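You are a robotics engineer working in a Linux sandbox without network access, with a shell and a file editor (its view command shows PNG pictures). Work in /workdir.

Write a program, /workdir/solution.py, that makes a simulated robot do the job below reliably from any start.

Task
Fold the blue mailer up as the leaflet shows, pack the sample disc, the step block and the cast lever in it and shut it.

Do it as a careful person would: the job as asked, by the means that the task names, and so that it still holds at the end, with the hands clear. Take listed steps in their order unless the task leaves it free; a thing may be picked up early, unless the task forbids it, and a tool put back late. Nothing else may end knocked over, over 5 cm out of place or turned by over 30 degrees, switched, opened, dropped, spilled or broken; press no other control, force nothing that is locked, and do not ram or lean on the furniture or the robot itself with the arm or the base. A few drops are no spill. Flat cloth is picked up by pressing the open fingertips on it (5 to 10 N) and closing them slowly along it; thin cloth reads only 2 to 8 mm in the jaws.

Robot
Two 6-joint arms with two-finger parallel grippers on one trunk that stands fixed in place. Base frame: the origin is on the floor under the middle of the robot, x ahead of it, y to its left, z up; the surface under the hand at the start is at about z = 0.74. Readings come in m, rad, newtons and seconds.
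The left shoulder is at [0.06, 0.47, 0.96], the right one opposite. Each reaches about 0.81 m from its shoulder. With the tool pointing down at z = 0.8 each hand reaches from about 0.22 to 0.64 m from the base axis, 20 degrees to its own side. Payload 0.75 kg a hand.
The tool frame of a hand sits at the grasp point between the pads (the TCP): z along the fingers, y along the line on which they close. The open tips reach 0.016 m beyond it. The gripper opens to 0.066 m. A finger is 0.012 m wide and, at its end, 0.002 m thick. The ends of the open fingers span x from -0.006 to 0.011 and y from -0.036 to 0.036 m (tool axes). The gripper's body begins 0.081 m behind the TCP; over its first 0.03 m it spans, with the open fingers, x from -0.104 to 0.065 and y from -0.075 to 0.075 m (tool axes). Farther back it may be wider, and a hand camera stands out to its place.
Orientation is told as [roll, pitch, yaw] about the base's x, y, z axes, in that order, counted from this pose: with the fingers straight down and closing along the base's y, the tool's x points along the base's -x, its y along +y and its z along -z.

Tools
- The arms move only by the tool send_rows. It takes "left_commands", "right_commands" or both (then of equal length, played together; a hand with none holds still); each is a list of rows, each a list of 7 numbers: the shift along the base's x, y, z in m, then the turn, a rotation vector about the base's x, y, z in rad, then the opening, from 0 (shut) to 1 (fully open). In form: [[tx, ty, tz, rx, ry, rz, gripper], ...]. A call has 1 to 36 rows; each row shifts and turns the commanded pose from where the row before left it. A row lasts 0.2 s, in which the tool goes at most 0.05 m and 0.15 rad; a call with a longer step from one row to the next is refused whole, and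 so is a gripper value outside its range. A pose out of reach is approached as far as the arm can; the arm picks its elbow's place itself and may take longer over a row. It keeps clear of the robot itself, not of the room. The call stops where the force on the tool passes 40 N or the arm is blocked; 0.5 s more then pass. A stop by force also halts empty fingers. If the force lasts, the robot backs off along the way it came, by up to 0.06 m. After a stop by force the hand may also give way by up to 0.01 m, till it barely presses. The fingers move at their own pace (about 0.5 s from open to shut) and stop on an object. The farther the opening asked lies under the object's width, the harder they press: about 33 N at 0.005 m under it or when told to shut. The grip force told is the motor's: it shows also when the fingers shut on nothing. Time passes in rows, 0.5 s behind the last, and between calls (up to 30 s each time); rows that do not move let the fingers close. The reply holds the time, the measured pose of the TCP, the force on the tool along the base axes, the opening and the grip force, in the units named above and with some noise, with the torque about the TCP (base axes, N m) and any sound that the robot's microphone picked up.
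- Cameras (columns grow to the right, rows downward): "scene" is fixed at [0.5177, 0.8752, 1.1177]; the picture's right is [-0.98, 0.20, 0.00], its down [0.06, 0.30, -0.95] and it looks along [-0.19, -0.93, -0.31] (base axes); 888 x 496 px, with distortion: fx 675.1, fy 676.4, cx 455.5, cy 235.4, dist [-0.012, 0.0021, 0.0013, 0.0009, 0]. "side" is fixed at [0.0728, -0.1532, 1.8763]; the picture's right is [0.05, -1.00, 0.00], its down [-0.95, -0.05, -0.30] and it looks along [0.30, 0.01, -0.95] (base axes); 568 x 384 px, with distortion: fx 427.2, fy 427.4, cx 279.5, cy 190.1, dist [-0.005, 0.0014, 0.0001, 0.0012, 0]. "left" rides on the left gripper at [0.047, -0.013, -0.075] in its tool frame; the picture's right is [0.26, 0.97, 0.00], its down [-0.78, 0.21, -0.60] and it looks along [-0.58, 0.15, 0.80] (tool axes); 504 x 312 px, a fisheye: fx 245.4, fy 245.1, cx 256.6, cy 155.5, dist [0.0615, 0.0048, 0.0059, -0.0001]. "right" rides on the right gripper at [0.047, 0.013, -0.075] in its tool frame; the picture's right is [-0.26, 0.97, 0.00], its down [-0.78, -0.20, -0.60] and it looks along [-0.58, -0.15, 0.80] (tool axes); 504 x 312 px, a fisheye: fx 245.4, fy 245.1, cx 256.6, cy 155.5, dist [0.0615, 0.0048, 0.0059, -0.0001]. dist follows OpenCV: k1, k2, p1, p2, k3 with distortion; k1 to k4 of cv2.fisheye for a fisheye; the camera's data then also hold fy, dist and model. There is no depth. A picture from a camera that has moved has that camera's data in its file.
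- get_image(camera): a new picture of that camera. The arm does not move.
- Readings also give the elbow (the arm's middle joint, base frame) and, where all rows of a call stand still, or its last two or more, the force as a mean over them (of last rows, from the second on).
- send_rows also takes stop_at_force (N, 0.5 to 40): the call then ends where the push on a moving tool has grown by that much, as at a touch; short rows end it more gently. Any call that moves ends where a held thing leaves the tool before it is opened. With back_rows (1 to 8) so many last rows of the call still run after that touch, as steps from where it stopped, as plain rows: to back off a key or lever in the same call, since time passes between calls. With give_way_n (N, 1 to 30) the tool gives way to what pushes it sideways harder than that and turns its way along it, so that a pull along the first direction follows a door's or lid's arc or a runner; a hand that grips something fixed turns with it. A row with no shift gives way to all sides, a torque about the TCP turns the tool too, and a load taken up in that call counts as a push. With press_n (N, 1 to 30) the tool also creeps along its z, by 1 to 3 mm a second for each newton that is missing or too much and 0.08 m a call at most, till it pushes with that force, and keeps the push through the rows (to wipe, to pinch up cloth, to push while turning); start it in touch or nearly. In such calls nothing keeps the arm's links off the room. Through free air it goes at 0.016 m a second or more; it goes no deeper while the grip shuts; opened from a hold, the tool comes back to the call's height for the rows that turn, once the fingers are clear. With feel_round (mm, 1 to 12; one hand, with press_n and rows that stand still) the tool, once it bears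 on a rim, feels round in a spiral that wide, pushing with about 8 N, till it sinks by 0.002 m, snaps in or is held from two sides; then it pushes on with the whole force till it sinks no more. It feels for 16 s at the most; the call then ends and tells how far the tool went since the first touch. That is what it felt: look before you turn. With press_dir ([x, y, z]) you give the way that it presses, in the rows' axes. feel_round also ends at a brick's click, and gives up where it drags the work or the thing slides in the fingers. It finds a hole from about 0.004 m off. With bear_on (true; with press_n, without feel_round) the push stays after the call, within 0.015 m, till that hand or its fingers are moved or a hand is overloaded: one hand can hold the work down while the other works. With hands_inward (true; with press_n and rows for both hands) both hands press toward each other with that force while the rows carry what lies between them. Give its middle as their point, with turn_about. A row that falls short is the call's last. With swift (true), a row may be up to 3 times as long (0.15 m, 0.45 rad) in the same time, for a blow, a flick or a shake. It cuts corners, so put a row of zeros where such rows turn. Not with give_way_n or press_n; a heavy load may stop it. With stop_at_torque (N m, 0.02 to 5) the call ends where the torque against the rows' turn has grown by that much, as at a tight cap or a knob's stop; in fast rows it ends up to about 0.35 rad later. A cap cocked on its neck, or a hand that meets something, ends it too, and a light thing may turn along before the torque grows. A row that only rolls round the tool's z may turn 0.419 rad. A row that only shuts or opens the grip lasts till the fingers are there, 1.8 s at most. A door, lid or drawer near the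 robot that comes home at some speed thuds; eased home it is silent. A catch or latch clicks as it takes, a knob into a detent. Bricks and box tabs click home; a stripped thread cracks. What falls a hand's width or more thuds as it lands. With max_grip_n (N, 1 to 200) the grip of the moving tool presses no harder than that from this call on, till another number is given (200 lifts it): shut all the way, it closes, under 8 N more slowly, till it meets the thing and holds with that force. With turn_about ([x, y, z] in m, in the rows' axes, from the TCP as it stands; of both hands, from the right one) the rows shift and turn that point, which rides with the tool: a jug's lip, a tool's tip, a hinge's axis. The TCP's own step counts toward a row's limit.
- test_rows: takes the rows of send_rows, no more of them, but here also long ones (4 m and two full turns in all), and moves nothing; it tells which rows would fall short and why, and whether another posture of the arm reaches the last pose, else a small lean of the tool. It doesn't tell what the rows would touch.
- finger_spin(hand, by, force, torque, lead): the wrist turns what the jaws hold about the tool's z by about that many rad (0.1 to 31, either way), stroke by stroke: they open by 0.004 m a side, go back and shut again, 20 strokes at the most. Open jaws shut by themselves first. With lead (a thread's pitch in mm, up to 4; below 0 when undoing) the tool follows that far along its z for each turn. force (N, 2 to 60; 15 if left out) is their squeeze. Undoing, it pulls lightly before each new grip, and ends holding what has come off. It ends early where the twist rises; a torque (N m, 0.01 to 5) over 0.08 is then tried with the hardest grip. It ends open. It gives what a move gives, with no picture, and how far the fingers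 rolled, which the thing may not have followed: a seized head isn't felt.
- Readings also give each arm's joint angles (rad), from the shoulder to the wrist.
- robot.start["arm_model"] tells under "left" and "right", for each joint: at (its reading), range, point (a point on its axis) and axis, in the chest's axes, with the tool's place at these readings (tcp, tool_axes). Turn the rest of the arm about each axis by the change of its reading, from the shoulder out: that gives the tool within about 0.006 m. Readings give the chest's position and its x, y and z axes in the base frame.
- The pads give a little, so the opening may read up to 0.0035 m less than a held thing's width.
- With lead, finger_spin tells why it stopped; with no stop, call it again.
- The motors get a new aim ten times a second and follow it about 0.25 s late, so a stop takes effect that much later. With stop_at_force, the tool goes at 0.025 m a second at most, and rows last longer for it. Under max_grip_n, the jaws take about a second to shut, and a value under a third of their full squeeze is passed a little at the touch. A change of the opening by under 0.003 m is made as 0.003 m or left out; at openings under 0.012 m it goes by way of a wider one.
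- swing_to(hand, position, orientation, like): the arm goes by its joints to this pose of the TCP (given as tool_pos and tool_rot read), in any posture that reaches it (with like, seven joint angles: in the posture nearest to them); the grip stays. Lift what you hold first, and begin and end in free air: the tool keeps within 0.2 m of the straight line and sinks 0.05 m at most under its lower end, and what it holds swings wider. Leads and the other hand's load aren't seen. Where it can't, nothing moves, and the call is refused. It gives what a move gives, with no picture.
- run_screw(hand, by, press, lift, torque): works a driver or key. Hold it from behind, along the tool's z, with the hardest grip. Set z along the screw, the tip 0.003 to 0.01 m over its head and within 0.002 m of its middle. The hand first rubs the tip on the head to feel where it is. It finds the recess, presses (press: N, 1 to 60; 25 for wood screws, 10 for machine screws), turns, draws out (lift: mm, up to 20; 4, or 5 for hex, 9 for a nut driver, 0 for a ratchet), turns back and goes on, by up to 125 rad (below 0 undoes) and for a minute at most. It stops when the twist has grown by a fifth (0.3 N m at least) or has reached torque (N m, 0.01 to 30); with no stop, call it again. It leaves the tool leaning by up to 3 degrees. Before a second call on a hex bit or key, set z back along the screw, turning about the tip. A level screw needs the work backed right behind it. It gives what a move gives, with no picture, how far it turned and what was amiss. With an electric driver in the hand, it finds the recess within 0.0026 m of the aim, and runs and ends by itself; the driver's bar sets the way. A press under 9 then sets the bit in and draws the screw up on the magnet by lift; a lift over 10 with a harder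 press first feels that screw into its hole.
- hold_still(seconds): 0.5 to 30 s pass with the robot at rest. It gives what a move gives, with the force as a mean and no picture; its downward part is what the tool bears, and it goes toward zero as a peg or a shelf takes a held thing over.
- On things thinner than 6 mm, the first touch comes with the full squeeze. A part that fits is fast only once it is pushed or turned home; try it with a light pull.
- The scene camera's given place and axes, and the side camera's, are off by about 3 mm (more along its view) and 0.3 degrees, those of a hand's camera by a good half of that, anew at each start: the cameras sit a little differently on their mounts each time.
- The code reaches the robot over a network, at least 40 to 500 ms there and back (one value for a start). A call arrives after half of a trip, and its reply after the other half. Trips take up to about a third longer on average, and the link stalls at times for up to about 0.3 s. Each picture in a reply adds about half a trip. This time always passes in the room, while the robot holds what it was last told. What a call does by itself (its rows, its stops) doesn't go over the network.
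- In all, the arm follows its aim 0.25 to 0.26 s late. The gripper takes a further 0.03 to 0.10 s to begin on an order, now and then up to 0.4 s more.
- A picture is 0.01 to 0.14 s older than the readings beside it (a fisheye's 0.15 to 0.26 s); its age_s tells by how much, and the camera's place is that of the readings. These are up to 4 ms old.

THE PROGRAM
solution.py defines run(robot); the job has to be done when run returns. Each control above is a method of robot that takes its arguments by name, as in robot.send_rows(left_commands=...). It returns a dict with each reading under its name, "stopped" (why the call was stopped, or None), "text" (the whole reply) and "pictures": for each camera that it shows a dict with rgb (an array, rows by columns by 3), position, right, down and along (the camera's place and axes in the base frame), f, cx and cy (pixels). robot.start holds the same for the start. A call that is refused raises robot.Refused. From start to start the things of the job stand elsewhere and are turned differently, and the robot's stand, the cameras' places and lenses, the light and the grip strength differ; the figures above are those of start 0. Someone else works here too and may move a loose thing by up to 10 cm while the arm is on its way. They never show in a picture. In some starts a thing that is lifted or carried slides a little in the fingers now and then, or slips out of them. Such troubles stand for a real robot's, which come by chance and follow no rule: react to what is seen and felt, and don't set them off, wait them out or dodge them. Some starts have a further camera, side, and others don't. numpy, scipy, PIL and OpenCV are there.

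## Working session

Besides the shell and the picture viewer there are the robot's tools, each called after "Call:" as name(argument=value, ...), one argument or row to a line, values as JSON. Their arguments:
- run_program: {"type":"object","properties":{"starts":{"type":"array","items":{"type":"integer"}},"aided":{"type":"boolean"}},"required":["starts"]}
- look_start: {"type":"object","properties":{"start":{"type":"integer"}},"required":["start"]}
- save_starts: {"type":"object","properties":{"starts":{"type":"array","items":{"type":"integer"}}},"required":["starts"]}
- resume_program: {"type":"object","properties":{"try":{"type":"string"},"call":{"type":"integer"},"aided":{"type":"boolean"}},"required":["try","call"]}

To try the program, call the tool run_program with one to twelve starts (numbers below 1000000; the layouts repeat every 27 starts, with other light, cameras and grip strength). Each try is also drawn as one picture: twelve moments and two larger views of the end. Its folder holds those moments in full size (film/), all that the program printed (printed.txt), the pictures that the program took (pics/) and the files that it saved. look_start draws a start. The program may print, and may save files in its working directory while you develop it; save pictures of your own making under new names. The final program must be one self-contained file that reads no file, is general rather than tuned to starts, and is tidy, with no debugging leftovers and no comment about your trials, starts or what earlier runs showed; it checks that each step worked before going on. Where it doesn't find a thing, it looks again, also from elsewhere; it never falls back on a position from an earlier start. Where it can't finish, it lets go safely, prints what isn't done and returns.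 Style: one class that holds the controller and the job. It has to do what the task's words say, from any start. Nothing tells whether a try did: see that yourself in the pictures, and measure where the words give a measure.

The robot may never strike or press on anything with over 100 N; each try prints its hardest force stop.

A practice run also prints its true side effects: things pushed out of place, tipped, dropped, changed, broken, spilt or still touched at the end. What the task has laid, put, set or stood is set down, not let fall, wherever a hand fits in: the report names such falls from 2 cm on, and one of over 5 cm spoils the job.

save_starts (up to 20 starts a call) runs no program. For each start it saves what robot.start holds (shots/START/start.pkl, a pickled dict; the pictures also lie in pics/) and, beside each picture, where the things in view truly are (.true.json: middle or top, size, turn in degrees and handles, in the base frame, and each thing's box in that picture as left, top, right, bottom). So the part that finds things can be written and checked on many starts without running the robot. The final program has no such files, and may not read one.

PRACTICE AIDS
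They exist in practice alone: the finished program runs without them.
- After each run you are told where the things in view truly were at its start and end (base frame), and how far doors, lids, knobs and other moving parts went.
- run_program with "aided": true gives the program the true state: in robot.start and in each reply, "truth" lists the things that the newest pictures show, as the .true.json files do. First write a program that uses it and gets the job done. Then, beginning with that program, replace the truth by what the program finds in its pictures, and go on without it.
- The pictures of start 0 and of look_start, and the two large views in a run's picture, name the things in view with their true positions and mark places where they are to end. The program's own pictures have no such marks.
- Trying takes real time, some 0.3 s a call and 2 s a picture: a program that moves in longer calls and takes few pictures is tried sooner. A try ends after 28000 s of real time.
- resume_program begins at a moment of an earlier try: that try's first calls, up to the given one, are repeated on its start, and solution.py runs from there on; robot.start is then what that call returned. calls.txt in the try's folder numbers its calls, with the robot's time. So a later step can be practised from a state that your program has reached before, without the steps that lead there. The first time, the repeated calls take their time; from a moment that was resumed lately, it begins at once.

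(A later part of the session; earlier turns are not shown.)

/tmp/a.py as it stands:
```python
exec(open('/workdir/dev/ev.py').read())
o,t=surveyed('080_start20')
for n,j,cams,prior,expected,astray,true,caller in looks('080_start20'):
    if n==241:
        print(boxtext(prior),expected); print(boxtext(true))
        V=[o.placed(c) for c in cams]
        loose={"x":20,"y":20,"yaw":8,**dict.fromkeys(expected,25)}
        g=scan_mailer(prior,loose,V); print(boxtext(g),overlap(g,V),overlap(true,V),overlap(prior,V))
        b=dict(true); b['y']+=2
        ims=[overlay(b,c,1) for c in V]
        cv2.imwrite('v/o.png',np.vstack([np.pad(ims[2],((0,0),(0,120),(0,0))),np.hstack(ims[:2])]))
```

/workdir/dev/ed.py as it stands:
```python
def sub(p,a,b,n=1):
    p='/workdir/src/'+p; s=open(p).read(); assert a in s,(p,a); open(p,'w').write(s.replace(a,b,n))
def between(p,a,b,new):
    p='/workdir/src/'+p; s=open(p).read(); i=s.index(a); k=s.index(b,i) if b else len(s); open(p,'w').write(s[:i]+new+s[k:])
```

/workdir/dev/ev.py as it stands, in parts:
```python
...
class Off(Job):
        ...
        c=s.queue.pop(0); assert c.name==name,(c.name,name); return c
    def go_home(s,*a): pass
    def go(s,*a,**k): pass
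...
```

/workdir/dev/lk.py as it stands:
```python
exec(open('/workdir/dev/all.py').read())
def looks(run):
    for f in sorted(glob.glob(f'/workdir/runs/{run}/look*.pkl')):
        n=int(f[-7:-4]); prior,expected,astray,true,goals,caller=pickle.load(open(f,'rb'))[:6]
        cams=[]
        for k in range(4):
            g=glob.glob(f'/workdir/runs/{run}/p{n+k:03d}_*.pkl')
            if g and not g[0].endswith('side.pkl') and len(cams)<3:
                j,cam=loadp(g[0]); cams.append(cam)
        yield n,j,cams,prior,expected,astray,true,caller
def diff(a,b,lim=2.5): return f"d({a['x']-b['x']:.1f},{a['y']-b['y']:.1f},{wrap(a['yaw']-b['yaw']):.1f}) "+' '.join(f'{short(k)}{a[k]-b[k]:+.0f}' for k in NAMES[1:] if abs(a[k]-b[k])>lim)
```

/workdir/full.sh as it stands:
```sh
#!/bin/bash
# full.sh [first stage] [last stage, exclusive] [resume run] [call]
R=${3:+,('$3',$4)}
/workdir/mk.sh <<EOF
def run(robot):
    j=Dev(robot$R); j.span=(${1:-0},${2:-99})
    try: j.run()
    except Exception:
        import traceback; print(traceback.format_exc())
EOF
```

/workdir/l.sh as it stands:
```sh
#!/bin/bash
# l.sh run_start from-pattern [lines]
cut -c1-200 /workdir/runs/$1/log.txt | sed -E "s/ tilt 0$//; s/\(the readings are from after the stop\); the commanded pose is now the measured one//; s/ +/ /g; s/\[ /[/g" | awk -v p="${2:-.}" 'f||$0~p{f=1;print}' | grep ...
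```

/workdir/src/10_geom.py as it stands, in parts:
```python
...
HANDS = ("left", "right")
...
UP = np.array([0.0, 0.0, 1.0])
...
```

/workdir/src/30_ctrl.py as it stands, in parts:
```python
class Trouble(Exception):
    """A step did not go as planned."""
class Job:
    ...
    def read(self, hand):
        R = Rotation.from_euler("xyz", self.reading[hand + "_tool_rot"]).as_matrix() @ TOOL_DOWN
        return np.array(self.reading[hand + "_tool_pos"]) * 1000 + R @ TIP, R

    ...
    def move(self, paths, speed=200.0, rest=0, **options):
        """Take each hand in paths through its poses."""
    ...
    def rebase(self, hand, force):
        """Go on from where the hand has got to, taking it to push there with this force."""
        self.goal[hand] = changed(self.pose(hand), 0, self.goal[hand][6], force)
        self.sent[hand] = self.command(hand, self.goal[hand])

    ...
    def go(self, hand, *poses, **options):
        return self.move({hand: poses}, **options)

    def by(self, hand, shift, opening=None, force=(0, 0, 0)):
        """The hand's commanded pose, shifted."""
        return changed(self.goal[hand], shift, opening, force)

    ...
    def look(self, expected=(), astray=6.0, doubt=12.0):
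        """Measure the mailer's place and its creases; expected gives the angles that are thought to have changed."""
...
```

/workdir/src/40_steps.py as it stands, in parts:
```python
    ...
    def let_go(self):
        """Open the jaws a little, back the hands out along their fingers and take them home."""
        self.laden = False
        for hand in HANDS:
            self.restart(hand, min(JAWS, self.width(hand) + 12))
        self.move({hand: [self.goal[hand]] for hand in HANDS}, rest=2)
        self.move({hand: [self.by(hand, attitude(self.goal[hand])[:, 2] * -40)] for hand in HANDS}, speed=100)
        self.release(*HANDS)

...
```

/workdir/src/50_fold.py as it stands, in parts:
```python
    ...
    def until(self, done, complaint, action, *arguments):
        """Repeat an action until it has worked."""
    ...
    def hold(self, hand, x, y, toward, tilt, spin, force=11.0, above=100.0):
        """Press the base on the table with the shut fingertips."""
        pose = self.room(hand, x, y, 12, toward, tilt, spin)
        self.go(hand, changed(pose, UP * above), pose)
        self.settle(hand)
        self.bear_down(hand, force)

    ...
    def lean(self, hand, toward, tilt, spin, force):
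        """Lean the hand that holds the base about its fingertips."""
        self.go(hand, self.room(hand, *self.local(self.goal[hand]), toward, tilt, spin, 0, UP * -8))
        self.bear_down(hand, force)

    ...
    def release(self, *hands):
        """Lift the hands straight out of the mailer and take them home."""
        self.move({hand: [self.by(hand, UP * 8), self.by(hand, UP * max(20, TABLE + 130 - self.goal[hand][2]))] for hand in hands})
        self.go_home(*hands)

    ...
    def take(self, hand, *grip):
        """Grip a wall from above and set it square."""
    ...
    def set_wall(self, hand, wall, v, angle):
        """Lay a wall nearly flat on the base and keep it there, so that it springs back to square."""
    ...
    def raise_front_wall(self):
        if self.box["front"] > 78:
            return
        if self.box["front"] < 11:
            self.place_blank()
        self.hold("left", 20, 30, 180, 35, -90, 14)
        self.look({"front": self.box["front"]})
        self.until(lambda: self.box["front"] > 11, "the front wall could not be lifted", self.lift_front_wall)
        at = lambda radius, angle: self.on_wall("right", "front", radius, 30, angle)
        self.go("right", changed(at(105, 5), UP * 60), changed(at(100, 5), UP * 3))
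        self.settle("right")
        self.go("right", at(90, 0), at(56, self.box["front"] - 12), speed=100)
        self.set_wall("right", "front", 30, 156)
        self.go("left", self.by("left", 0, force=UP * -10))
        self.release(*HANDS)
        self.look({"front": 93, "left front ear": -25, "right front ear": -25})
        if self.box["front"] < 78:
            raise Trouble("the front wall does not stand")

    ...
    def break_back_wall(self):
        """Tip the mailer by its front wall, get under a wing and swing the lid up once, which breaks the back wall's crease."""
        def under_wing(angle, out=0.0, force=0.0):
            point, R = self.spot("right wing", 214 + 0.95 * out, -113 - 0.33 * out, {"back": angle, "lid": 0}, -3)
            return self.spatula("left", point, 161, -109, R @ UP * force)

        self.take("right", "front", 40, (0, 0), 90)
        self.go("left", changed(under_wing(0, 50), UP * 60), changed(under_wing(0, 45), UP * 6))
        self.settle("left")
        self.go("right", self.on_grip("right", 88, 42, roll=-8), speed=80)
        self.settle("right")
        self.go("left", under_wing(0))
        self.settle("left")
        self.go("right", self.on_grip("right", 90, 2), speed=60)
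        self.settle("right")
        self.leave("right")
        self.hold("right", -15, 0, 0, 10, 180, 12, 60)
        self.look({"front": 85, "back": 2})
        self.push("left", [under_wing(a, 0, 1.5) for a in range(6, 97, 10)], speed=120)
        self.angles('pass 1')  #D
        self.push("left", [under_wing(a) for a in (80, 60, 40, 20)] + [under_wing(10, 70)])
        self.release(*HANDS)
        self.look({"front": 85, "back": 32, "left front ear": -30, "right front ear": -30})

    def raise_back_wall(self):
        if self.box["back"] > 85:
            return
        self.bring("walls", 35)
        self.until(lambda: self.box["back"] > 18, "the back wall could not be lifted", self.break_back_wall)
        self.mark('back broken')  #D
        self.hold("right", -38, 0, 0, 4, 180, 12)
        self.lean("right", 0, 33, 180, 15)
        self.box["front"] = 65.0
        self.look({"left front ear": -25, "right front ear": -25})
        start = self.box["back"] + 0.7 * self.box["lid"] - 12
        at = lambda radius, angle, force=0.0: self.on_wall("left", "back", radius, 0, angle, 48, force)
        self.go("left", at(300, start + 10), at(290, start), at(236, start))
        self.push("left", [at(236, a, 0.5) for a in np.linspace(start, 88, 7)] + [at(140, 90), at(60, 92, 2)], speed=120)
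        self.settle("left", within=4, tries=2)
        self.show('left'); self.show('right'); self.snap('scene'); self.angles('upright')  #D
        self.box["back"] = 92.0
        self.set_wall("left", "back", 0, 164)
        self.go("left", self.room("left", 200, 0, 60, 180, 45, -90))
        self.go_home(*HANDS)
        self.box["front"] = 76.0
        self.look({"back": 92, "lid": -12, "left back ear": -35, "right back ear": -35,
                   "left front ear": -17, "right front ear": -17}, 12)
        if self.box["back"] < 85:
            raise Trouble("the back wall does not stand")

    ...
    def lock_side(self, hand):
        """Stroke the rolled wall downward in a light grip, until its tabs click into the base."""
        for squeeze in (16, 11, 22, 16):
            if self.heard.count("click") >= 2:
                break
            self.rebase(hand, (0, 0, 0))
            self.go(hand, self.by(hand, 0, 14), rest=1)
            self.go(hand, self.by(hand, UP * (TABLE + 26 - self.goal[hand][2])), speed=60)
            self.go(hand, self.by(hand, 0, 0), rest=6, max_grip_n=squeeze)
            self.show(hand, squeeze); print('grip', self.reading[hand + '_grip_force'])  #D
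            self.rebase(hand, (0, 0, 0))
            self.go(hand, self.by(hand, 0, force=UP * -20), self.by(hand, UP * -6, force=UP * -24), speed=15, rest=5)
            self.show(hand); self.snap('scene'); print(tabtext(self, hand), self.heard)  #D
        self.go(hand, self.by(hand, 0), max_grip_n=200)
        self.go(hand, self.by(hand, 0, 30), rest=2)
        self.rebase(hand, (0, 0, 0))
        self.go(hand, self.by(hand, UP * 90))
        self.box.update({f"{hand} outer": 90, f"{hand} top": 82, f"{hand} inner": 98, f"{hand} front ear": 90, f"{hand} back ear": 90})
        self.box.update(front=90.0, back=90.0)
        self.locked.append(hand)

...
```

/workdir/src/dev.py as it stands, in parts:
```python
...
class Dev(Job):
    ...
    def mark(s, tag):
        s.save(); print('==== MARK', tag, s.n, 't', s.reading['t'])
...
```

View /workdir/v/o.png

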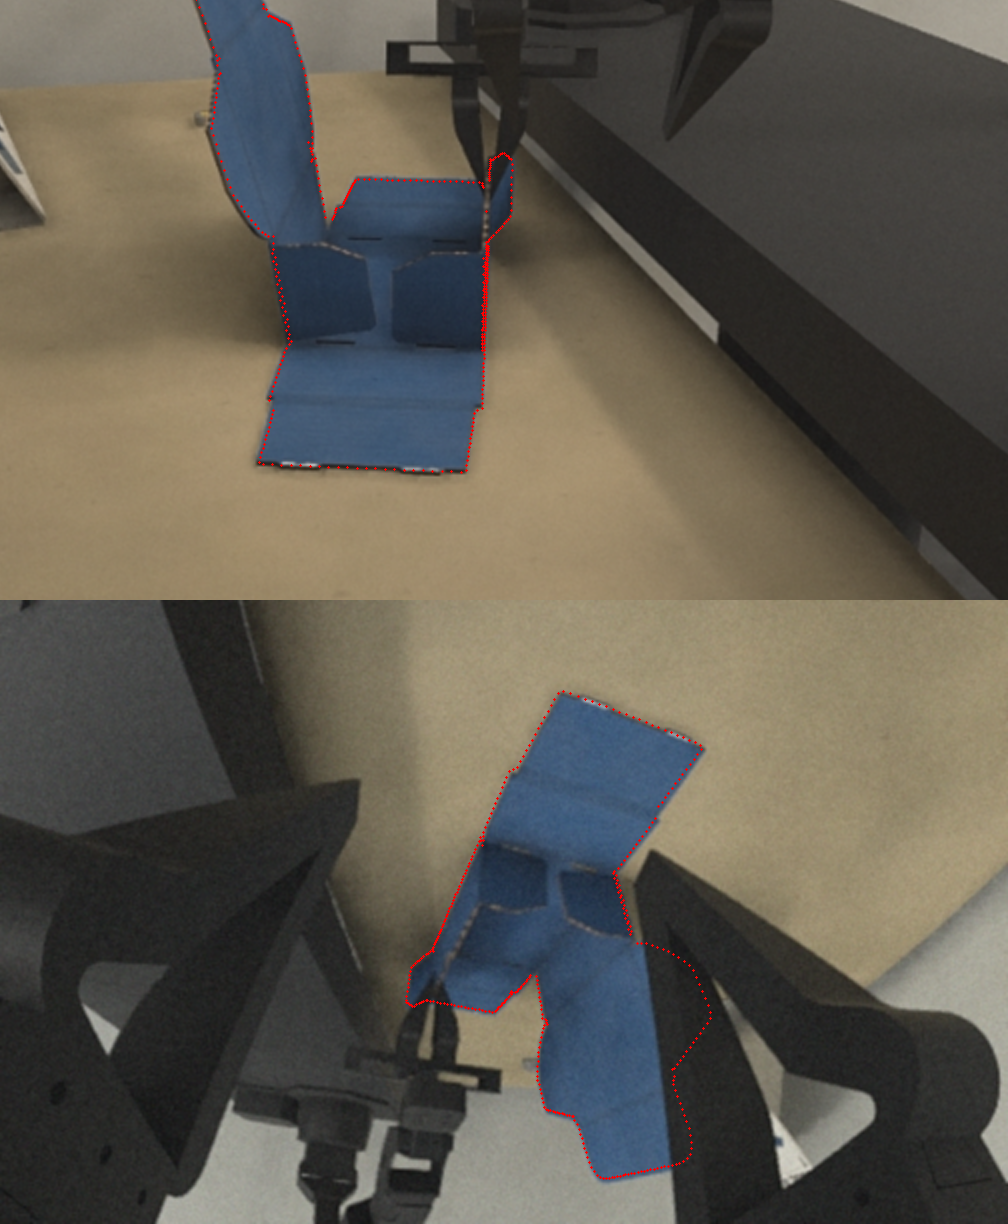

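```bash
cd /workdir; sed -i 's/    def go_home(s,\*a): pass/    def go_home(s,*a): pass\n    def restart(s,*a): pass/' dev/ev.py; python3 /tmp/a.py
```

```text
(373,42,77.9) front=96 back=35 LFE=-42 RBE=-6 RFE=-45 {'back': 35.02867917665852, 'lid': -1.3557672615155467, 'left back ear': 0.4624937963604133, 'right back ear': -5.850356306815463}
(388,37,85.0) front=96 back=30 lid=-2 LFE=-42 RFE=-45
(383,40,84.7) front=96 lid=22 LBE=-3 LFE=-42 RBE=-2 RFE=-45 15424.0 10926.25 9266.5
```

View /workdir/v/o.png

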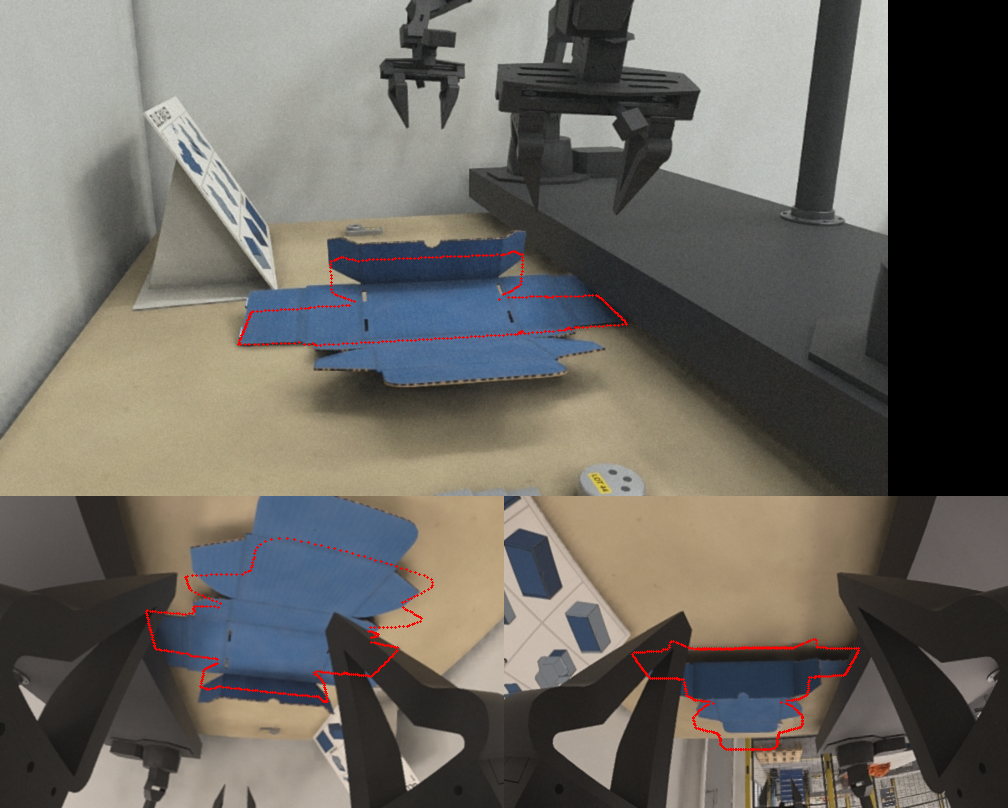

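```bash
cd /workdir; cat > /tmp/e.py <<'EOF'
exec(open('/workdir/dev/ed.py').read())
sub('50_fold.py','''        self.take("right", "front", 40, (0, 0), 90)
''','''        self.release(*HANDS)
        self.take("right", "front", 40, (0, 0), 90)
''')
sub('50_fold.py','''        self.release(*HANDS)
        self.look({"front": 85, "back": 32, "left front ear": -30, "right front ear": -30})
''','''        self.release("left")
        self.look({"front": 90, "back": 32})
''')
between('50_fold.py','''        self.until(lambda: self.box["back"] > 18''','''        start = self.box["back"] + 0.7''','''        if self.box["back"] > 10:
            self.hold("right", -15, 0, 0, 10, 180, 12)
            self.look({"front": 90, "back": 40}, 10, 20)
        self.until(lambda: self.box["back"] > 18, "the back wall could not be lifted", self.break_back_wall)
        self.mark('back broken')  #D
        self.lean("right", 0, 33, 180, 15)
        self.box["front"] = 72.0
        self.look({"left front ear": -30, "right front ear": -30})
''')
sub('50_fold.py','''toward, tilt, spin, 0, UP * -8))''','''toward, tilt, spin, 0, UP * -force))''')
sub('50_fold.py','''self.set_wall("right", "front", 30, 156)''','''self.set_wall("right", "front", 30, 153)''')
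sub('50_fold.py','''{"front": 93, "left front ear": -25, "right front ear": -25}''','''{"front": 95, "left front ear": -38, "right front ear": -38}''')
sub('50_fold.py','''        self.box["front"] = 76.0
        self.look({"back": 92, "lid": -12, "left back ear": -35, "right back ear": -35,
                   "left front ear": -17, "right front ear": -17}, 12)''','''        self.box["front"] = 78.0
        self.look({"back": 96, "lid": -16, "left back ear": -40, "right back ear": -40,
                   "left front ear": -28, "right front ear": -28}, 12)''')
sub('50_fold.py','''        self.go(hand, self.by(hand, 0), max_grip_n=200)
''','''        self.go(hand, self.by(hand, 0, 30), rest=2, max_grip_n=200)
        if self.heard.count("click") < 2:
            raise Trouble(f"the {hand} side's tabs did not click in")
''')
sub('50_fold.py','''        self.go(hand, self.by(hand, 0, 30), rest=2)
        self.rebase(hand, (0, 0, 0))
''','''        self.rebase(hand, (0, 0, 0))
''')
sub('40_steps.py','''for hand in HANDS}, rest=2)
        self.move({hand: [self.by(hand, attitude''','''for hand in HANDS}, rest=2, max_grip_n=200)
        self.move({hand: [self.by(hand, attitude''')
EOF
python3 /tmp/e.py; ./full.sh
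```

```text
(no output)
```

Call:
run_program(
  starts=[20,17,1,2],
  aided=true,
)

```text
start 20: the program ran to its end; ended at 1344 s after 777 calls; force stops 0; side effects: labbox front is still touched; labbox left side is still touched; picture: runs/081_start20/film.png
truly, at the start (base frame, m): blue mailer middle [0.325, 0.051, 0.741], turned -93.0 degrees; sample disc middle [0.596, 0.25, 0.748], turned -76.0 degrees; blue mailer inside top [0.329, 0.051, 0.743], turned -93.0 degrees; step block middle [0.46, 0.274, 0.748], turned 102.0 degrees; cast lever middle [0.391, -0.224, 0.748], turned -147.0 degrees; blue mailer left inner wall middle [0.335, 0.259, 0.741], turned to 0.0 degrees (shut 90.0, open 0.0); blue mailer left wall top middle [0.333, 0.221, 0.741], turned to 0.0 degrees (shut 90.0, open 0.0); blue mailer left back ear middle [0.425, 0.168, 0.741], turned to 0.0 degrees (shut 90.0, open 0.0); blue mailer left outer wall middle [0.331, 0.184, 0.741], turned to 0.0 degrees (shut 90.0, open 0.0); blue mailer left lid wing middle [0.521, 0.154, 0.741], turned to 0.0 degrees (shut 90.0, open 0.0); blue mailer right outer wall middle [0.318, -0.082, 0.741], turned to 0.0 degrees (shut 90.0, open 0.0); blue mailer right front ear middle [0.224, -0.067, 0.741], turned to -0.0 degrees (shut 90.0, open 0.0); blue mailer right wall top middle [0.316, -0.12, 0.741], turned to 0.0 degrees (shut 90.0, open 0.0); blue mailer right inner wall middle [0.314, -0.157, 0.741], turned to 0.0 degrees (shut 90.0, open 0.0); blue mailer left front ear middle [0.236, 0.178, 0.741], turned to -0.0 degrees (shut 90.0, open 0.0); blue mailer right back ear middle [0.413, -0.076, 0.741], turned to 0.0 degrees (shut 90.0, open 0.0)
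truly, at the end (base frame, m): blue mailer middle [0.255, -0.061, 0.741], turned -79.0 degrees; sample disc middle [0.243, -0.062, 0.751], turned -35.0 degrees; blue mailer inside top [0.258, -0.061, 0.743], turned -79.0 degrees; step block middle [0.259, -0.016, 0.751], turned -172.0 degrees; cast lever middle [0.274, -0.111, 0.751], turned 10.0 degrees; blue mailer back wall middle [0.314, -0.05, 0.776], turned to 91.1 degrees (shut 90.0, open 0.0); blue mailer left back ear middle [0.269, 0.038, 0.774], turned to 89.6 degrees (shut 90.0, open 0.0); blue mailer right lid wing middle [0.265, -0.145, 0.806], turned to 96.4 degrees (shut 90.0, open 0.0); blue mailer right wall top middle [0.272, -0.155, 0.811], turned to 80.5 degrees (shut 90.0, open 0.0); blue mailer right front ear middle [0.239, -0.161, 0.775], turned to 89.6 degrees (shut 90.0, open 0.0); blue mailer left inner wall middle [0.237, 0.028, 0.778], turned to 98.9 degrees (shut 90.0, open 0.0); blue mailer left lid wing middle [0.234, 0.019, 0.806], turned to 98.6 degrees (shut 90.0, open 0.0); blue mailer left wall top middle [0.237, 0.032, 0.811], turned to 80.4 degrees (shut 90.0, open 0.0); blue mailer left outer wall middle [0.236, 0.035, 0.776], turned to 89.7 degrees (shut 90.0, open 0.0); blue mailer lid middle [0.258, -0.061, 0.83], turned to 69.5 degrees (shut 90.0, open 0.0); blue mailer tuck flap middle [0.2, -0.072, 0.819], turned to 103.5 degrees (shut 90.0, open 0.0)
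truly, parts that move: blue mailer left inner wall turns from 90 (shut) to 0 (open) degrees: 0 at the start, -0.1 to 111.1 on the way, 98.9 at the end; blue mailer left wall top turns from 90 (shut) to 0 (open) degrees: 0 at the start, 0 to 96.1 on the way, 80.4 at the end; blue mailer left back ear turns from 90 (shut) to 0 (open) degrees: 0 at the start, -74.9 to 156.7 on the way, 89.6 at the end; blue mailer left outer wall turns from 90 (shut) to 0 (open) degrees: 0 at the start, 0 to 90.3 on the way, 89.7 at the end; blue mailer left lid wing turns from 90 (shut) to 0 (open) degrees: 0 at the start, 0 to 169.8 on the way, 98.6 at the end; blue mailer right outer wall turns from 90 (shut) to 0 (open) degrees: 0 at the start, 0 to 90.3 on the way, 89.7 at the end; blue mailer right front ear turns from 90 (shut) to 0 (open) degrees: -0 at the start, -71.8 to 156.1 on the way, 89.6 at the end; blue mailer right wall top turns from 90 (shut) to 0 (open) degrees: 0 at the start, 0 to 98.6 on the way, 80.5 at the end

start 17: the program ran to its end; ended at 1391 s after 750 calls; force stops 2, the hardest at 49 N; side effects: labbox lid is still touched; labbox flap is still touched; labbox left side is still touched; picture: runs/081_start17/film.png
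truly, at the start (base frame, m): blue mailer middle [0.371, 0.184, 0.741], turned 172.0 degrees; sample disc middle [0.534, 0.424, 0.748], turned -26.0 degrees; blue mailer inside top [0.37, 0.18, 0.743], turned 172.0 degrees; step block middle [0.362, 0.446, 0.748], turned 69.0 degrees; cast lever middle [0.456, -0.304, 0.748], turned 80.0 degrees; blue mailer right lid wing middle [0.232, 0.011, 0.741], turned to 0.0 degrees (shut 90.0, open 0.0); blue mailer lid middle [0.344, -0.005, 0.741], turned to -0.0 degrees (shut 90.0, open 0.0); blue mailer right back ear middle [0.236, 0.107, 0.741], turned to 0.0 degrees (shut 90.0, open 0.0); blue mailer back wall middle [0.357, 0.088, 0.741], turned to -0.0 degrees (shut 90.0, open 0.0); blue mailer tuck flap middle [0.331, -0.095, 0.741], turned to -0.0 degrees (shut 90.0, open 0.0); blue mailer left lid wing middle [0.455, -0.021, 0.741], turned to 0.0 degrees (shut 90.0, open 0.0); blue mailer right outer wall middle [0.239, 0.202, 0.741], turned to -0.0 degrees (shut 90.0, open 0.0); blue mailer left back ear middle [0.479, 0.073, 0.741], turned to 0.0 degrees (shut 90.0, open 0.0); blue mailer right wall top middle [0.201, 0.208, 0.741], turned to -0.0 degrees (shut 90.0, open 0.0); blue mailer right inner wall middle [0.165, 0.213, 0.741], turned to -0.0 degrees (shut 90.0, open 0.0); blue mailer left outer wall middle [0.502, 0.165, 0.741], turned to 0.0 degrees (shut 90.0, open 0.0)
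truly, at the end (base frame, m): blue mailer middle [0.237, -0.23, 0.741], turned -90.0 degrees; sample disc middle [0.298, 0.07, 0.748], turned 38.0 degrees; blue mailer inside top [0.241, -0.23, 0.743], turned -90.0 degrees; step block middle [0.248, -0.185, 0.751], turned -178.0 degrees; cast lever middle [0.247, -0.283, 0.751], turned 1.0 degrees; blue mailer lid middle [0.286, -0.23, 0.869], turned to 10.7 degrees (shut 90.0, open 0.0); blue mailer tuck flap middle [0.246, -0.23, 0.916], turned to 101.6 degrees (shut 90.0, open 0.0); blue mailer left lid wing middle [0.261, -0.146, 0.865], turned to 96.7 degrees (shut 90.0, open 0.0); blue mailer right lid wing middle [0.261, -0.314, 0.865], turned to 97.6 degrees (shut 90.0, open 0.0); blue mailer back wall middle [0.298, -0.23, 0.776], turned to 90.5 degrees (shut 90.0, open 0.0); blue mailer left wall top middle [0.237, -0.135, 0.811], turned to 79.2 degrees (shut 90.0, open 0.0); blue mailer right wall top middle [0.237, -0.326, 0.811], turned to 82.6 degrees (shut 90.0, open 0.0); blue mailer front wall middle [0.176, -0.23, 0.776], turned to 90.5 degrees (shut 90.0, open 0.0); blue mailer left inner wall middle [0.237, -0.139, 0.778], turned to 100.1 degrees (shut 90.0, open 0.0); blue mailer left back ear middle [0.27, -0.135, 0.774], turned to 89.6 degrees (shut 90.0, open 0.0); blue mailer left outer wall middle [0.237, -0.132, 0.776], turned to 89.7 degrees (shut 90.0, open 0.0)
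truly, parts that move: blue mailer right lid wing turns from 90 (shut) to 0 (open) degrees: 0 at the start, 0 to 168.4 on the way, 97.6 at the end; blue mailer lid turns from 90 (shut) to 0 (open) degrees: -0 at the start, -43 to 30 on the way, 10.7 at the end; blue mailer right back ear turns from 90 (shut) to 0 (open) degrees: 0 at the start, -75.6 to 161.5 on the way, 89.6 at the end; blue mailer back wall turns from 90 (shut) to 0 (open) degrees: -0 at the start, -0 to 161.4 on the way, 90.5 at the end; blue mailer tuck flap turns from 90 (shut) to 0 (open) degrees: -0 at the start, -0.9 to 110.5 on the way, 101.6 at the end; blue mailer left lid wing turns from 90 (shut) to 0 (open) degrees: 0 at the start, -1.2 to 166.5 on the way, 96.7 at the end; blue mailer right outer wall turns from 90 (shut) to 0 (open) degrees: -0 at the start, -0 to 90.3 on the way, 89.7 at the end; blue mailer left back ear turns from 90 (shut) to 0 (open) degrees: 0 at the start, -75.6 to 154.1 on the way, 89.6 at the end

start 1: the program ran to its end; ended at 728 s after 420 calls; force stops 2, the hardest at 45 N; side effects: labbox is still touched; labbox left inner is still touched; picture: runs/081_start1/film.png
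truly, at the start (base frame, m): blue mailer middle [0.299, -0.071, 0.741], turned -57.0 degrees; sample disc middle [0.287, 0.283, 0.748], turned 29.0 degrees; blue mailer inside top [0.302, -0.069, 0.743], turned -57.0 degrees; step block middle [0.617, 0.078, 0.748], turned -27.0 degrees; cast lever middle [0.459, -0.33, 0.748], turned 65.0 degrees; blue mailer left back ear middle [0.31, 0.083, 0.741], turned to 0.0 degrees (shut 90.0, open 0.0); blue mailer left lid wing middle [0.396, 0.128, 0.741], turned to 0.0 degrees (shut 90.0, open 0.0); blue mailer left outer wall middle [0.226, 0.04, 0.741], turned to 0.0 degrees (shut 90.0, open 0.0); blue mailer back wall middle [0.379, -0.018, 0.741], turned to -0.0 degrees (shut 90.0, open 0.0); blue mailer left wall top middle [0.205, 0.071, 0.741], turned to 0.0 degrees (shut 90.0, open 0.0); blue mailer right outer wall middle [0.372, -0.182, 0.741], turned to 0.0 degrees (shut 90.0, open 0.0); blue mailer lid middle [0.458, 0.034, 0.741], turned to -0.0 degrees (shut 90.0, open 0.0); blue mailer right wall top middle [0.393, -0.214, 0.741], turned to 0.0 degrees (shut 90.0, open 0.0); blue mailer right inner wall middle [0.413, -0.245, 0.741], turned to 0.0 degrees (shut 90.0, open 0.0); blue mailer left inner wall middle [0.184, 0.103, 0.741], turned to 0.0 degrees (shut 90.0, open 0.0); blue mailer right front ear middle [0.287, -0.226, 0.741], turned to -0.0 degrees (shut 90.0, open 0.0)
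truly, at the end (base frame, m): blue mailer middle [0.334, 0.044, 0.741], turned -102.0 degrees; sample disc middle [0.424, 0.445, 0.748], turned 29.0 degrees; blue mailer inside top [0.338, 0.043, 0.743], turned -102.0 degrees; step block middle [0.328, 0.443, 0.748], turned -1.0 degrees; cast lever middle [0.437, -0.435, 0.748], turned 179.0 degrees; blue mailer left outer wall middle [0.354, 0.14, 0.776], turned to 89.7 degrees (shut 90.0, open 0.0); blue mailer left inner wall middle [0.353, 0.134, 0.777], turned to 98.6 degrees (shut 90.0, open 0.0); blue mailer left wall top middle [0.354, 0.137, 0.811], turned to 81.7 degrees (shut 90.0, open 0.0); blue mailer right outer wall middle [0.307, -0.086, 0.742], turned to 0.4 degrees (shut 90.0, open 0.0); blue mailer left back ear middle [0.388, 0.13, 0.775], turned to 89.6 degrees (shut 90.0, open 0.0); blue mailer right wall top middle [0.299, -0.123, 0.742], turned to 0.3 degrees (shut 90.0, open 0.0); blue mailer right front ear middle [0.235, -0.056, 0.775], turned to -32.3 degrees (shut 90.0, open 0.0); blue mailer right back ear middle [0.389, -0.086, 0.774], turned to -41.4 degrees (shut 90.0, open 0.0); blue mailer right inner wall middle [0.291, -0.16, 0.743], turned to 0.2 degrees (shut 90.0, open 0.0); blue mailer front wall middle [0.274, 0.057, 0.776], turned to 90.0 degrees (shut 90.0, open 0.0); blue mailer right lid wing middle [0.394, -0.084, 0.867], turned to 0.6 degrees (shut 90.0, open 0.0)
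truly, parts that move: blue mailer left back ear turns from 90 (shut) to 0 (open) degrees: 0 at the start, -76.5 to 154.7 on the way, 89.6 at the end; blue mailer left lid wing turns from 90 (shut) to 0 (open) degrees: 0 at the start, 0 to 1.2 on the way, 0.6 at the end; blue mailer left outer wall turns from 90 (shut) to 0 (open) degrees: 0 at the start, 0 to 90.4 on the way, 89.7 at the end; blue mailer back wall turns from 90 (shut) to 0 (open) degrees: -0 at the start, -0 to 161.7 on the way, 88.2 at the end; blue mailer left wall top turns from 90 (shut) to 0 (open) degrees: 0 at the start, -0.1 to 93.7 on the way, 81.7 at the end; blue mailer right outer wall turns from 90 (shut) to 0 (open) degrees: 0 at the start, 0 to 1.8 on the way, 0.4 at the end; blue mailer lid turns from 90 (shut) to 0 (open) degrees: -0 at the start, -45.9 to 9 on the way, -19.5 at the end; blue mailer right wall top turns from 90 (shut) to 0 (open) degrees: 0 at the start, 0 to 0.5 on the way, 0.3 at the end

start 2: the program ran to its end; ended at 1151 s after 658 calls; force stops 0; side effects: none; picture: runs/081_start2/film.png
truly, at the start (base frame, m): blue mailer middle [0.354, 0.031, 0.741], turned -52.0 degrees; sample disc middle [0.622, 0.287, 0.748], turned -29.0 degrees; blue mailer inside top [0.357, 0.033, 0.743], turned -52.0 degrees; step block middle [0.741, 0.268, 0.748], turned -130.0 degrees; cast lever middle [0.41, -0.295, 0.748], turned 135.0 degrees; blue mailer left back ear middle [0.352, 0.186, 0.741], turned to 0.0 degrees (shut 90.0, open 0.0); blue mailer left lid wing middle [0.433, 0.238, 0.741], turned to 0.0 degrees (shut 90.0, open 0.0); blue mailer left outer wall middle [0.271, 0.135, 0.741], turned to 0.0 degrees (shut 90.0,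 open 0.0); blue mailer left wall top middle [0.248, 0.165, 0.741], turned to 0.0 degrees (shut 90.0, open 0.0); blue mailer back wall middle [0.429, 0.09, 0.741], turned to -0.0 degrees (shut 90.0, open 0.0); blue mailer left inner wall middle [0.225, 0.194, 0.741], turned to 0.0 degrees (shut 90.0, open 0.0); blue mailer lid middle [0.503, 0.149, 0.741], turned to -0.0 degrees (shut 90.0, open 0.0); blue mailer tuck flap middle [0.574, 0.205, 0.741], turned to -0.0 degrees (shut 90.0, open 0.0); blue mailer front wall middle [0.279, -0.029, 0.741], turned to 0.0 degrees (shut 90.0, open 0.0); blue mailer left front ear middle [0.204, 0.068, 0.741], turned to -0.0 degrees (shut 90.0, open 0.0); blue mailer right front ear middle [0.356, -0.124, 0.741], turned to -0.0 degrees (shut 90.0, open 0.0)
truly, at the end (base frame, m): blue mailer middle [0.333, -0.055, 0.741], turned -77.0 degrees; sample disc middle [0.32, -0.056, 0.751], turned -134.0 degrees; step block middle [0.329, -0.005, 0.751], turned -167.0 degrees; cast lever middle [0.358, -0.1, 0.751], turned -167.0 degrees; blue mailer right wall top middle [0.355, -0.147, 0.811], turned to 79.9 degrees (shut 90.0, open 0.0); blue mailer right outer wall middle [0.356, -0.151, 0.776], turned to 89.7 degrees (shut 90.0, open 0.0); blue mailer right inner wall middle [0.354, -0.144, 0.778], turned to 99.4 degrees (shut 90.0, open 0.0); blue mailer right lid wing middle [0.353, -0.136, 0.783], turned to 97.7 degrees (shut 90.0, open 0.0); blue mailer lid middle [0.333, -0.055, 0.808], turned to 91.1 degrees (shut 90.0, open 0.0); blue mailer front wall middle [0.273, -0.069, 0.776], turned to 89.2 degrees (shut 90.0, open 0.0); blue mailer tuck flap middle [0.276, -0.068, 0.775], turned to 88.5 degrees (shut 90.0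, open 0.0); blue mailer left wall top middle [0.311, 0.038, 0.811], turned to 78.1 degrees (shut 90.0, open 0.0); blue mailer left outer wall middle [0.311, 0.041, 0.776], turned to 89.7 degrees (shut 90.0, open 0.0); blue mailer back wall middle [0.392, -0.041, 0.776], turned to 91.1 degrees (shut 90.0, open 0.0); blue mailer left inner wall middle [0.312, 0.034, 0.778], turned to 101.2 degrees (shut 90.0, open 0.0); blue mailer left lid wing middle [0.315, 0.027, 0.783], turned to 96.4 degrees (shut 90.0, open 0.0)
truly, parts that move: blue mailer left back ear turns from 90 (shut) to 0 (open) degrees: 0 at the start, -74.8 to 155.9 on the way, 89.6 at the end; blue mailer left lid wing turns from 90 (shut) to 0 (open) degrees: 0 at the start, 0 to 166.8 on the way, 96.4 at the end; blue mailer left outer wall turns from 90 (shut) to 0 (open) degrees: 0 at the start, 0 to 90.3 on the way, 89.7 at the end; blue mailer left wall top turns from 90 (shut) to 0 (open) degrees: 0 at the start, -0.1 to 90.7 on the way, 78.1 at the end; blue mailer back wall turns from 90 (shut) to 0 (open) degrees: -0 at the start, -0 to 161.2 on the way, 91.1 at the end; blue mailer left inner wall turns from 90 (shut) to 0 (open) degrees: 0 at the start, -0.1 to 111.2 on the way, 101.2 at the end; blue mailer lid turns from 90 (shut) to 0 (open) degrees: -0 at the start, -41.7 to 91.1 on the way, 91.1 at the end; blue mailer tuck flap turns from 90 (shut) to 0 (open) degrees: -0 at the start, -1.1 to 114.5 on the way, 88.5 at the end
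```

```bash
cd /workdir; cat > f.sh <<'EOF'
#!/bin/bash
# f.sh run from-pattern [lines]: condensed log
/workdir/l.sh $1 "$2" 999 | grep -v -e "^ slip" -e " table r" -e " ear \[" -e "^grip" -e " ear angle" | sed -E 's/L\+ R\+/++/; s/front=(89|9[01]) back=(89|9[01]) //; s/LO=90 LT=[78]. LI=(9.|10.) LBE=90 LFE=90/L+/; s/RO=90 RT=[78]. RI=(9.|10.) RBE=90 RFE=90/R+/' | cut -c1-${4:-160} | head -${3:-100}
EOF
chmod +x f.sh; echo --- 2; ./f.sh 081_start2 "MARK folding the right side"; echo --- 1; ./f.sh 081_start1 "MARK rolled"
```

```text
--- 2
==== MARK folding the right side 444 t 820.3
454 look (330,-50,11.8) lid=-19 ++ [768 0.87 x1] d(-4.0,1.7,-0.2) 
spy 458 | disc 0.96 (428,442,0) d(-6,4,0)
462 disc l at [195.1 462.1 3.6] err [-1.5 0.2 0.6] F [0.8 -0.9 -3.7] w 48.3
478 set l at [-13.4 -2.1 6.8] err [0. 0. 0.] F [1.4 -6.5 -7.4] w 48.3
in box 482 | disc 0.95 (320,-58,0) d(-4,0,0)
487 look (330,-50,11.8) lid=-19 ++ [783 0.89 x1] d(-4.1,1.7,-0.2) 
true parts {'disc': ([-7.0, -6.0], 32, 0), 'block': ([107.0, 476.0], -11, 0), 'lever': ([24.0, -402.0], -12, 0)}
spy 491 | block 0.93 (332,440,0) d(-5,2,-1)
495 block l at [102.6 479.6 3.8] err [0.1 0.2 0.8] F [-0.4 -0.1 -7.9] w 29.2
508 set l at [5.6 48.9 7.7] err [0. 0. 0.] F [0. -2.4 -4.8] w 29.2
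in box 512 | disc 0.80 (320,-60,0) d(-4,-2,0) | block 0.87 (328,-2,10) d(-3,1,-2)
517 look (330,-50,11.8) lid=-19 ++ [776 0.88 x1] d(-4.0,1.7,-0.2) 
true parts {'disc': ([-7.0, -6.0], 32, 0), 'block': ([11.0, 46.0], 0, 0), 'lever': ([24.0, -402.0], -12, 0)}
spy 521 | lever 0.90 (432,-438,0) d(-4,1,0)
526 lever r at [23.8 -400.6 4.6] err [3.1 -0.3 1.6] F [2.4 -0.1 -2.4] w 28.6
539 set r at [7.3 -49.5 9.2] err [0. 0. 0.] F [2. 2.2 -7.4] w 28.6
in box 543 | disc 0.83 (314,-50,0) d(-8,3,0) | lever 0.93 (352,-96,190) d(-5,1,-2) | block 0.67 (328,4,5) d(-3,7,-7)
548 look (330,-50,11.8) lid=-19 ++ [793 0.89 x1] d(-4.1,1.6,-0.2) 
true parts {'disc': ([-8.0, -1.0], 33, 0), 'block': ([11.0, 46.0], 0, 0), 'lever': ([17.0, -51.0], 0, 0)}
==== MARK packing the parts 550 t 985.0
556 tuck held l at [71. -15.2 214.8] err [3.4 -0.2 0.1] F [1.6 -4.2 -0.4] w 1.9
557 look (331,-51,11.4) lid=-3 ++ [527 0.86 x1] d(-3.3,1.4,-0.6) 
562 right wing r at [60.2 -56.4 144.3] err [2.4 -3.9 0.1] F [4.3 2.6 -1.1] w 38.9
562 l at [70.8 -14.2 214.3] err [3.9 -0.1 -0.4] F [-0.1 -2.7 -0.9] w 1.9
563 145 TRUE (328,-52,11.0) lid=-8 tuck=6 LT=78 LI=101 R+ RW=148
565 right wing r at [62.2 -48.4 142.3] err [1.6 -3.7 -1.1] F [2.2 1.8 -1.4] w 12.4
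565 l at [72.4 -13.9 214.1] err [5.5 0.2 -0.6] F [0.2 -2.1 -1. ] w 1.9
566 max TRUE (330,-52,12.0) lid=-7 tuck=6 LT=78 LI=101 R+ RW=169
572 look (326,-51,11.6) lid=-12 ++ RW=102 [780 0.86 x1] d(-4.3,1.2,-0.4) 
==== MARK folding the right wing 574 t 1029.0
581 tuck held r at [67.4 15.2 216.2] err [-0.2 0.2 1.5] F [-0.5 0.5 -0.3] w 1.9
582 look (325,-52,11.3) lid=-2 ++ RW=102 [566 0.76 x1] d(-4.8,0.2,-0.7) 
587 left wing l at [61.9 55.9 140.7] err [5. 3.4 -3.2] F [2.6 -3.7 -1. ] w 39.4
587 r at [70. 13.5 218.3] err [1.8 -2.8 3.6] F [-1.1 1.3 2.6] w 1.9
588 145 TRUE (330,-57,12.0) lid=-7 tuck=5 LO=90 LT=78 LI=101 LW=145 R+ RW=98 tilt 1
590 left wing l at [62.4 47.7 139.1] err [2.6 2.9 -4.2] F [1.4 -4.9 -2. ] w 12.4
590 r at [70.6 13.4 218.9] err [2.3 -2.9 4.1] F [-0.2 2. 2.6] w 1.9
591 max TRUE (332,-56,12.0) lid=-7 tuck=4 LO=90 LT=78 LI=101 LW=167 R+ RW=98 tilt 1
597 look (328,-53,11.8) lid=-11 L+ LW=96 R+ RW=102 [767 0.91 x1] d(-4.7,1.7,-0.2) 
==== MARK folding the left wing 599 t 1072.9
604 look (329,-53,12.0) lid=-11 L+ LW=96 R+ RW=103 [380 0.87 x1] d(-4.2,2.2,-0.0) RW=98
613 tuck held r at [67.3 14.7 212. ] err [-0.4 -0.3 -2.8] F [1.5 0.9 -0.1] w 1.9
615 r at [85.2 18.2 183.1] err [-2.2 3.2 4. ] F [2.1 1.7 -2.2] w 1.9
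617 max TRUE (335,-55,13.0) lid=-20 tuck=110 LO=90 LT=78 LI=101 LBE=90 LW=97 RT=80 RI=99 RW=98
620 look (328,-55,11.0) lid=-15 tuck=63 L+ LW=96 R+ RW=103 [149 0.83 x1] d(-5.2,0.9,-1.0) RW=98
==== MARK tuck 622 t 1105.6
626 (-15, 63) r at [93.9 21.1 207.7] err [-2. 1.1 -4.6] F [-4. -2.2 -0.5] w 65.9
627 TRUE (334,-53,13.0) lid=-12 tuck=71 L+ LW=96 RW=98
628 (-7, 92) r at [60.9 21.3 188.5] err [-2.7 1.3 2.1] F [-0.9 0.7 -3.4] w 58.9
629 TRUE (334,-53,13.0) lid=-3 tuck=89 L+ LW=96 RW=98
630 (10, 112) r at [21.5 20.5 160.5] err [-5.4 0.5 2.9] F [1. -0.2 -3.5] w 49.1
631 TRUE (334,-53,13.0) lid=15 tuck=105 L+ LW=96 RW=98
632 (22, 116) r at [6.1 19.6 149.5] err [-4.5 -0.4 2. ] F [-3. -1.3 -2.7] w 46.4
633 TRUE (334,-53,13.0) back=91 lid=25 tuck=110 L+ LW=96 RT=80 RW=98
634 (35, 120) r at [-7.9 18.8 135.7] err [-3.8 -1.2 2.3] F [-2.9 -3.9 -1.4] w 43.5
635 TRUE (334,-53,13.0) lid=36 tuck=114 L+ LW=96 RW=98
636 (48, 120) r at [-20.3 18.2 119.4] err [-3.7 -1.8 2.3] F [-2.3 -4.5 -0.2] w 43.5
637 TRUE (334,-53,13.0) lid=48 tuck=114 L+ LW=96 RW=98
638 (58, 120) r at [-27.1 18.1 105.9] err [-3.6 -1.9 3.2] F [0.6 -0.4 -3.4] w 43.2
639 TRUE (334,-54,13.0) lid=58 tuck=114 L+ LW=96 RW=98
640 (67, 116) r at [-31.8 16.8 94.2] err [-2.9 -3.2 5.2] F [1. -1.1 -2.5] w 46.7
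641 TRUE (335,-54,13.0) lid=64 tuck=110 L+ LW=96 RW=98
642 68 r at [-41.9 13. 104. ] err [0.8 -7. 3.2] F [0.7 3.8 -2.2] w 65.9
643 TRUE (333,-55,13.0) lid=65 tuck=104 L+ LW=96 RW=98
644 80 r at [-46.7 13.5 89.9] err [0.7 -6.5 4.5] F [-2.1 1.3 -3.7] w 65.6
645 TRUE (333,-55,13.0) lid=77 tuck=100 L+ LW=96 RW=98
646 91 r at [-49.3 13.5 74.9] err [-0.4 -6.5 4.3] F [-0. -0.1 -3. ] w 65.6
647 TRUE (333,-55,13.0) lid=88 tuck=92 L+ LW=96 RW=98
649 91 r at [-50.6 12.8 69.8] err [-1.8 -7.2 -0.9] F [-1.2 -0.7 -6.3] w 65.6
650 pressed TRUE (333,-55,13.0) lid=91 tuck=88 L+ LW=96 RW=98
==== MARK pressed 650 t 1141.0
656 look (329,-54,13.0) lid=90 tuck=91 L+ LW=96 R+ RW=103 [851 0.87 x1] d(-4.3,0.8,0.0) RW=98
==== MARK shutting the lid 658 t 1150.0
--- 1
==== MARK rolled 371 t 653.3
374 16 l at [-15.6 96.3 24.3] err [0.3 -0.1 -1.7] F [-1.1 0.3 -0.3] w 9.1
 # 375 ['heard: click, click']
375 l at [-17.6 97.3 9.2] err [-2. 1. -9.1] F [-4.2 0.3 -14.9] w 9.1
90.3 81.1 99.2 tab 91.85 1.33 heard: click, click
 # 379 ['stopped in row 4 (left hand): the arm was blocked; the commanded pose is now the measured one']
folding the left side: stopped in row 4 (left hand): the arm was blocked; the commanded pose is now the measured one
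==== TROUBLE 379
386 look (338,23,-13.1) lid=-21 LO=92 LT=59 LI=94 LBE=90 LFE=90 RBE=-42 RFE=-31 [853 0.92 x1] d(-0.4,-2.7,-0.1) LT=82
398 look (337,23,-13.0) lid=-21 LO=92 LT=59 LI=94 LBE=90 LFE=90 RBE=-42 RFE=-32 [510 0.90 x1] d(-0.5,-2.9,0.0) LT=82
==== MARK ears 400 t 691.3
==== MARK broken 400 t 691.3
406 l at [-15.5 90.6 5.9] err [-1.5 6.9 -4.5] F [1.9 -2.1 -0.6] w 33.4
407 low TRUE (338,26,-13.0) front=90 back=88 L+ RBE=-41 RFE=-32
408 l at [-13.9 101.2 4.7] err [0.1 6.3 -5.1] F [-2.8 2.1 -0.8] w 8.9
409 shut TRUE (339,31,-13.0) front=90 L+ RBE=-41 RFE=-32
90.3 81.6 98.7 tab 91.84 1.28
==== MARK rolled 409 t 710.8
412 16 l at [-14.8 101.7 25.6] err [-0.8 0.5 -0.4] F [0.5 -0.1 0.8] w 9.3
413 l at [-18.1 102.8 10.2] err [-3.3 1.1 -9.4] F [-4. 5.1 -15.7] w 9.3
90.3 81.8 98.6 tab 91.96 1.25 
417 11 l at [-29.3 111.8 12.7] err [-11.2 9. -13.3] F [-1.7 2.9 1.6] w 9.7
418 l at [-31.8 112.9 3. ] err [-2.6 1.1 -3.7] F [2.5 -2.8 -30.5] w 10.8
90.4 81.7 98.6 tab 91.84 1.25 
 # 420 ['stopped in row 2 (left hand): the force on the tool passed its limit at 45 N ']
folding the left side: stopped in row 2 (left hand): the force on the tool passed its limit at 45 N 
==== TROUBLE 420
Not done: folding the left side, folding the right side, packing the parts, folding the right wing, folding the left wing, shutting the lid
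```

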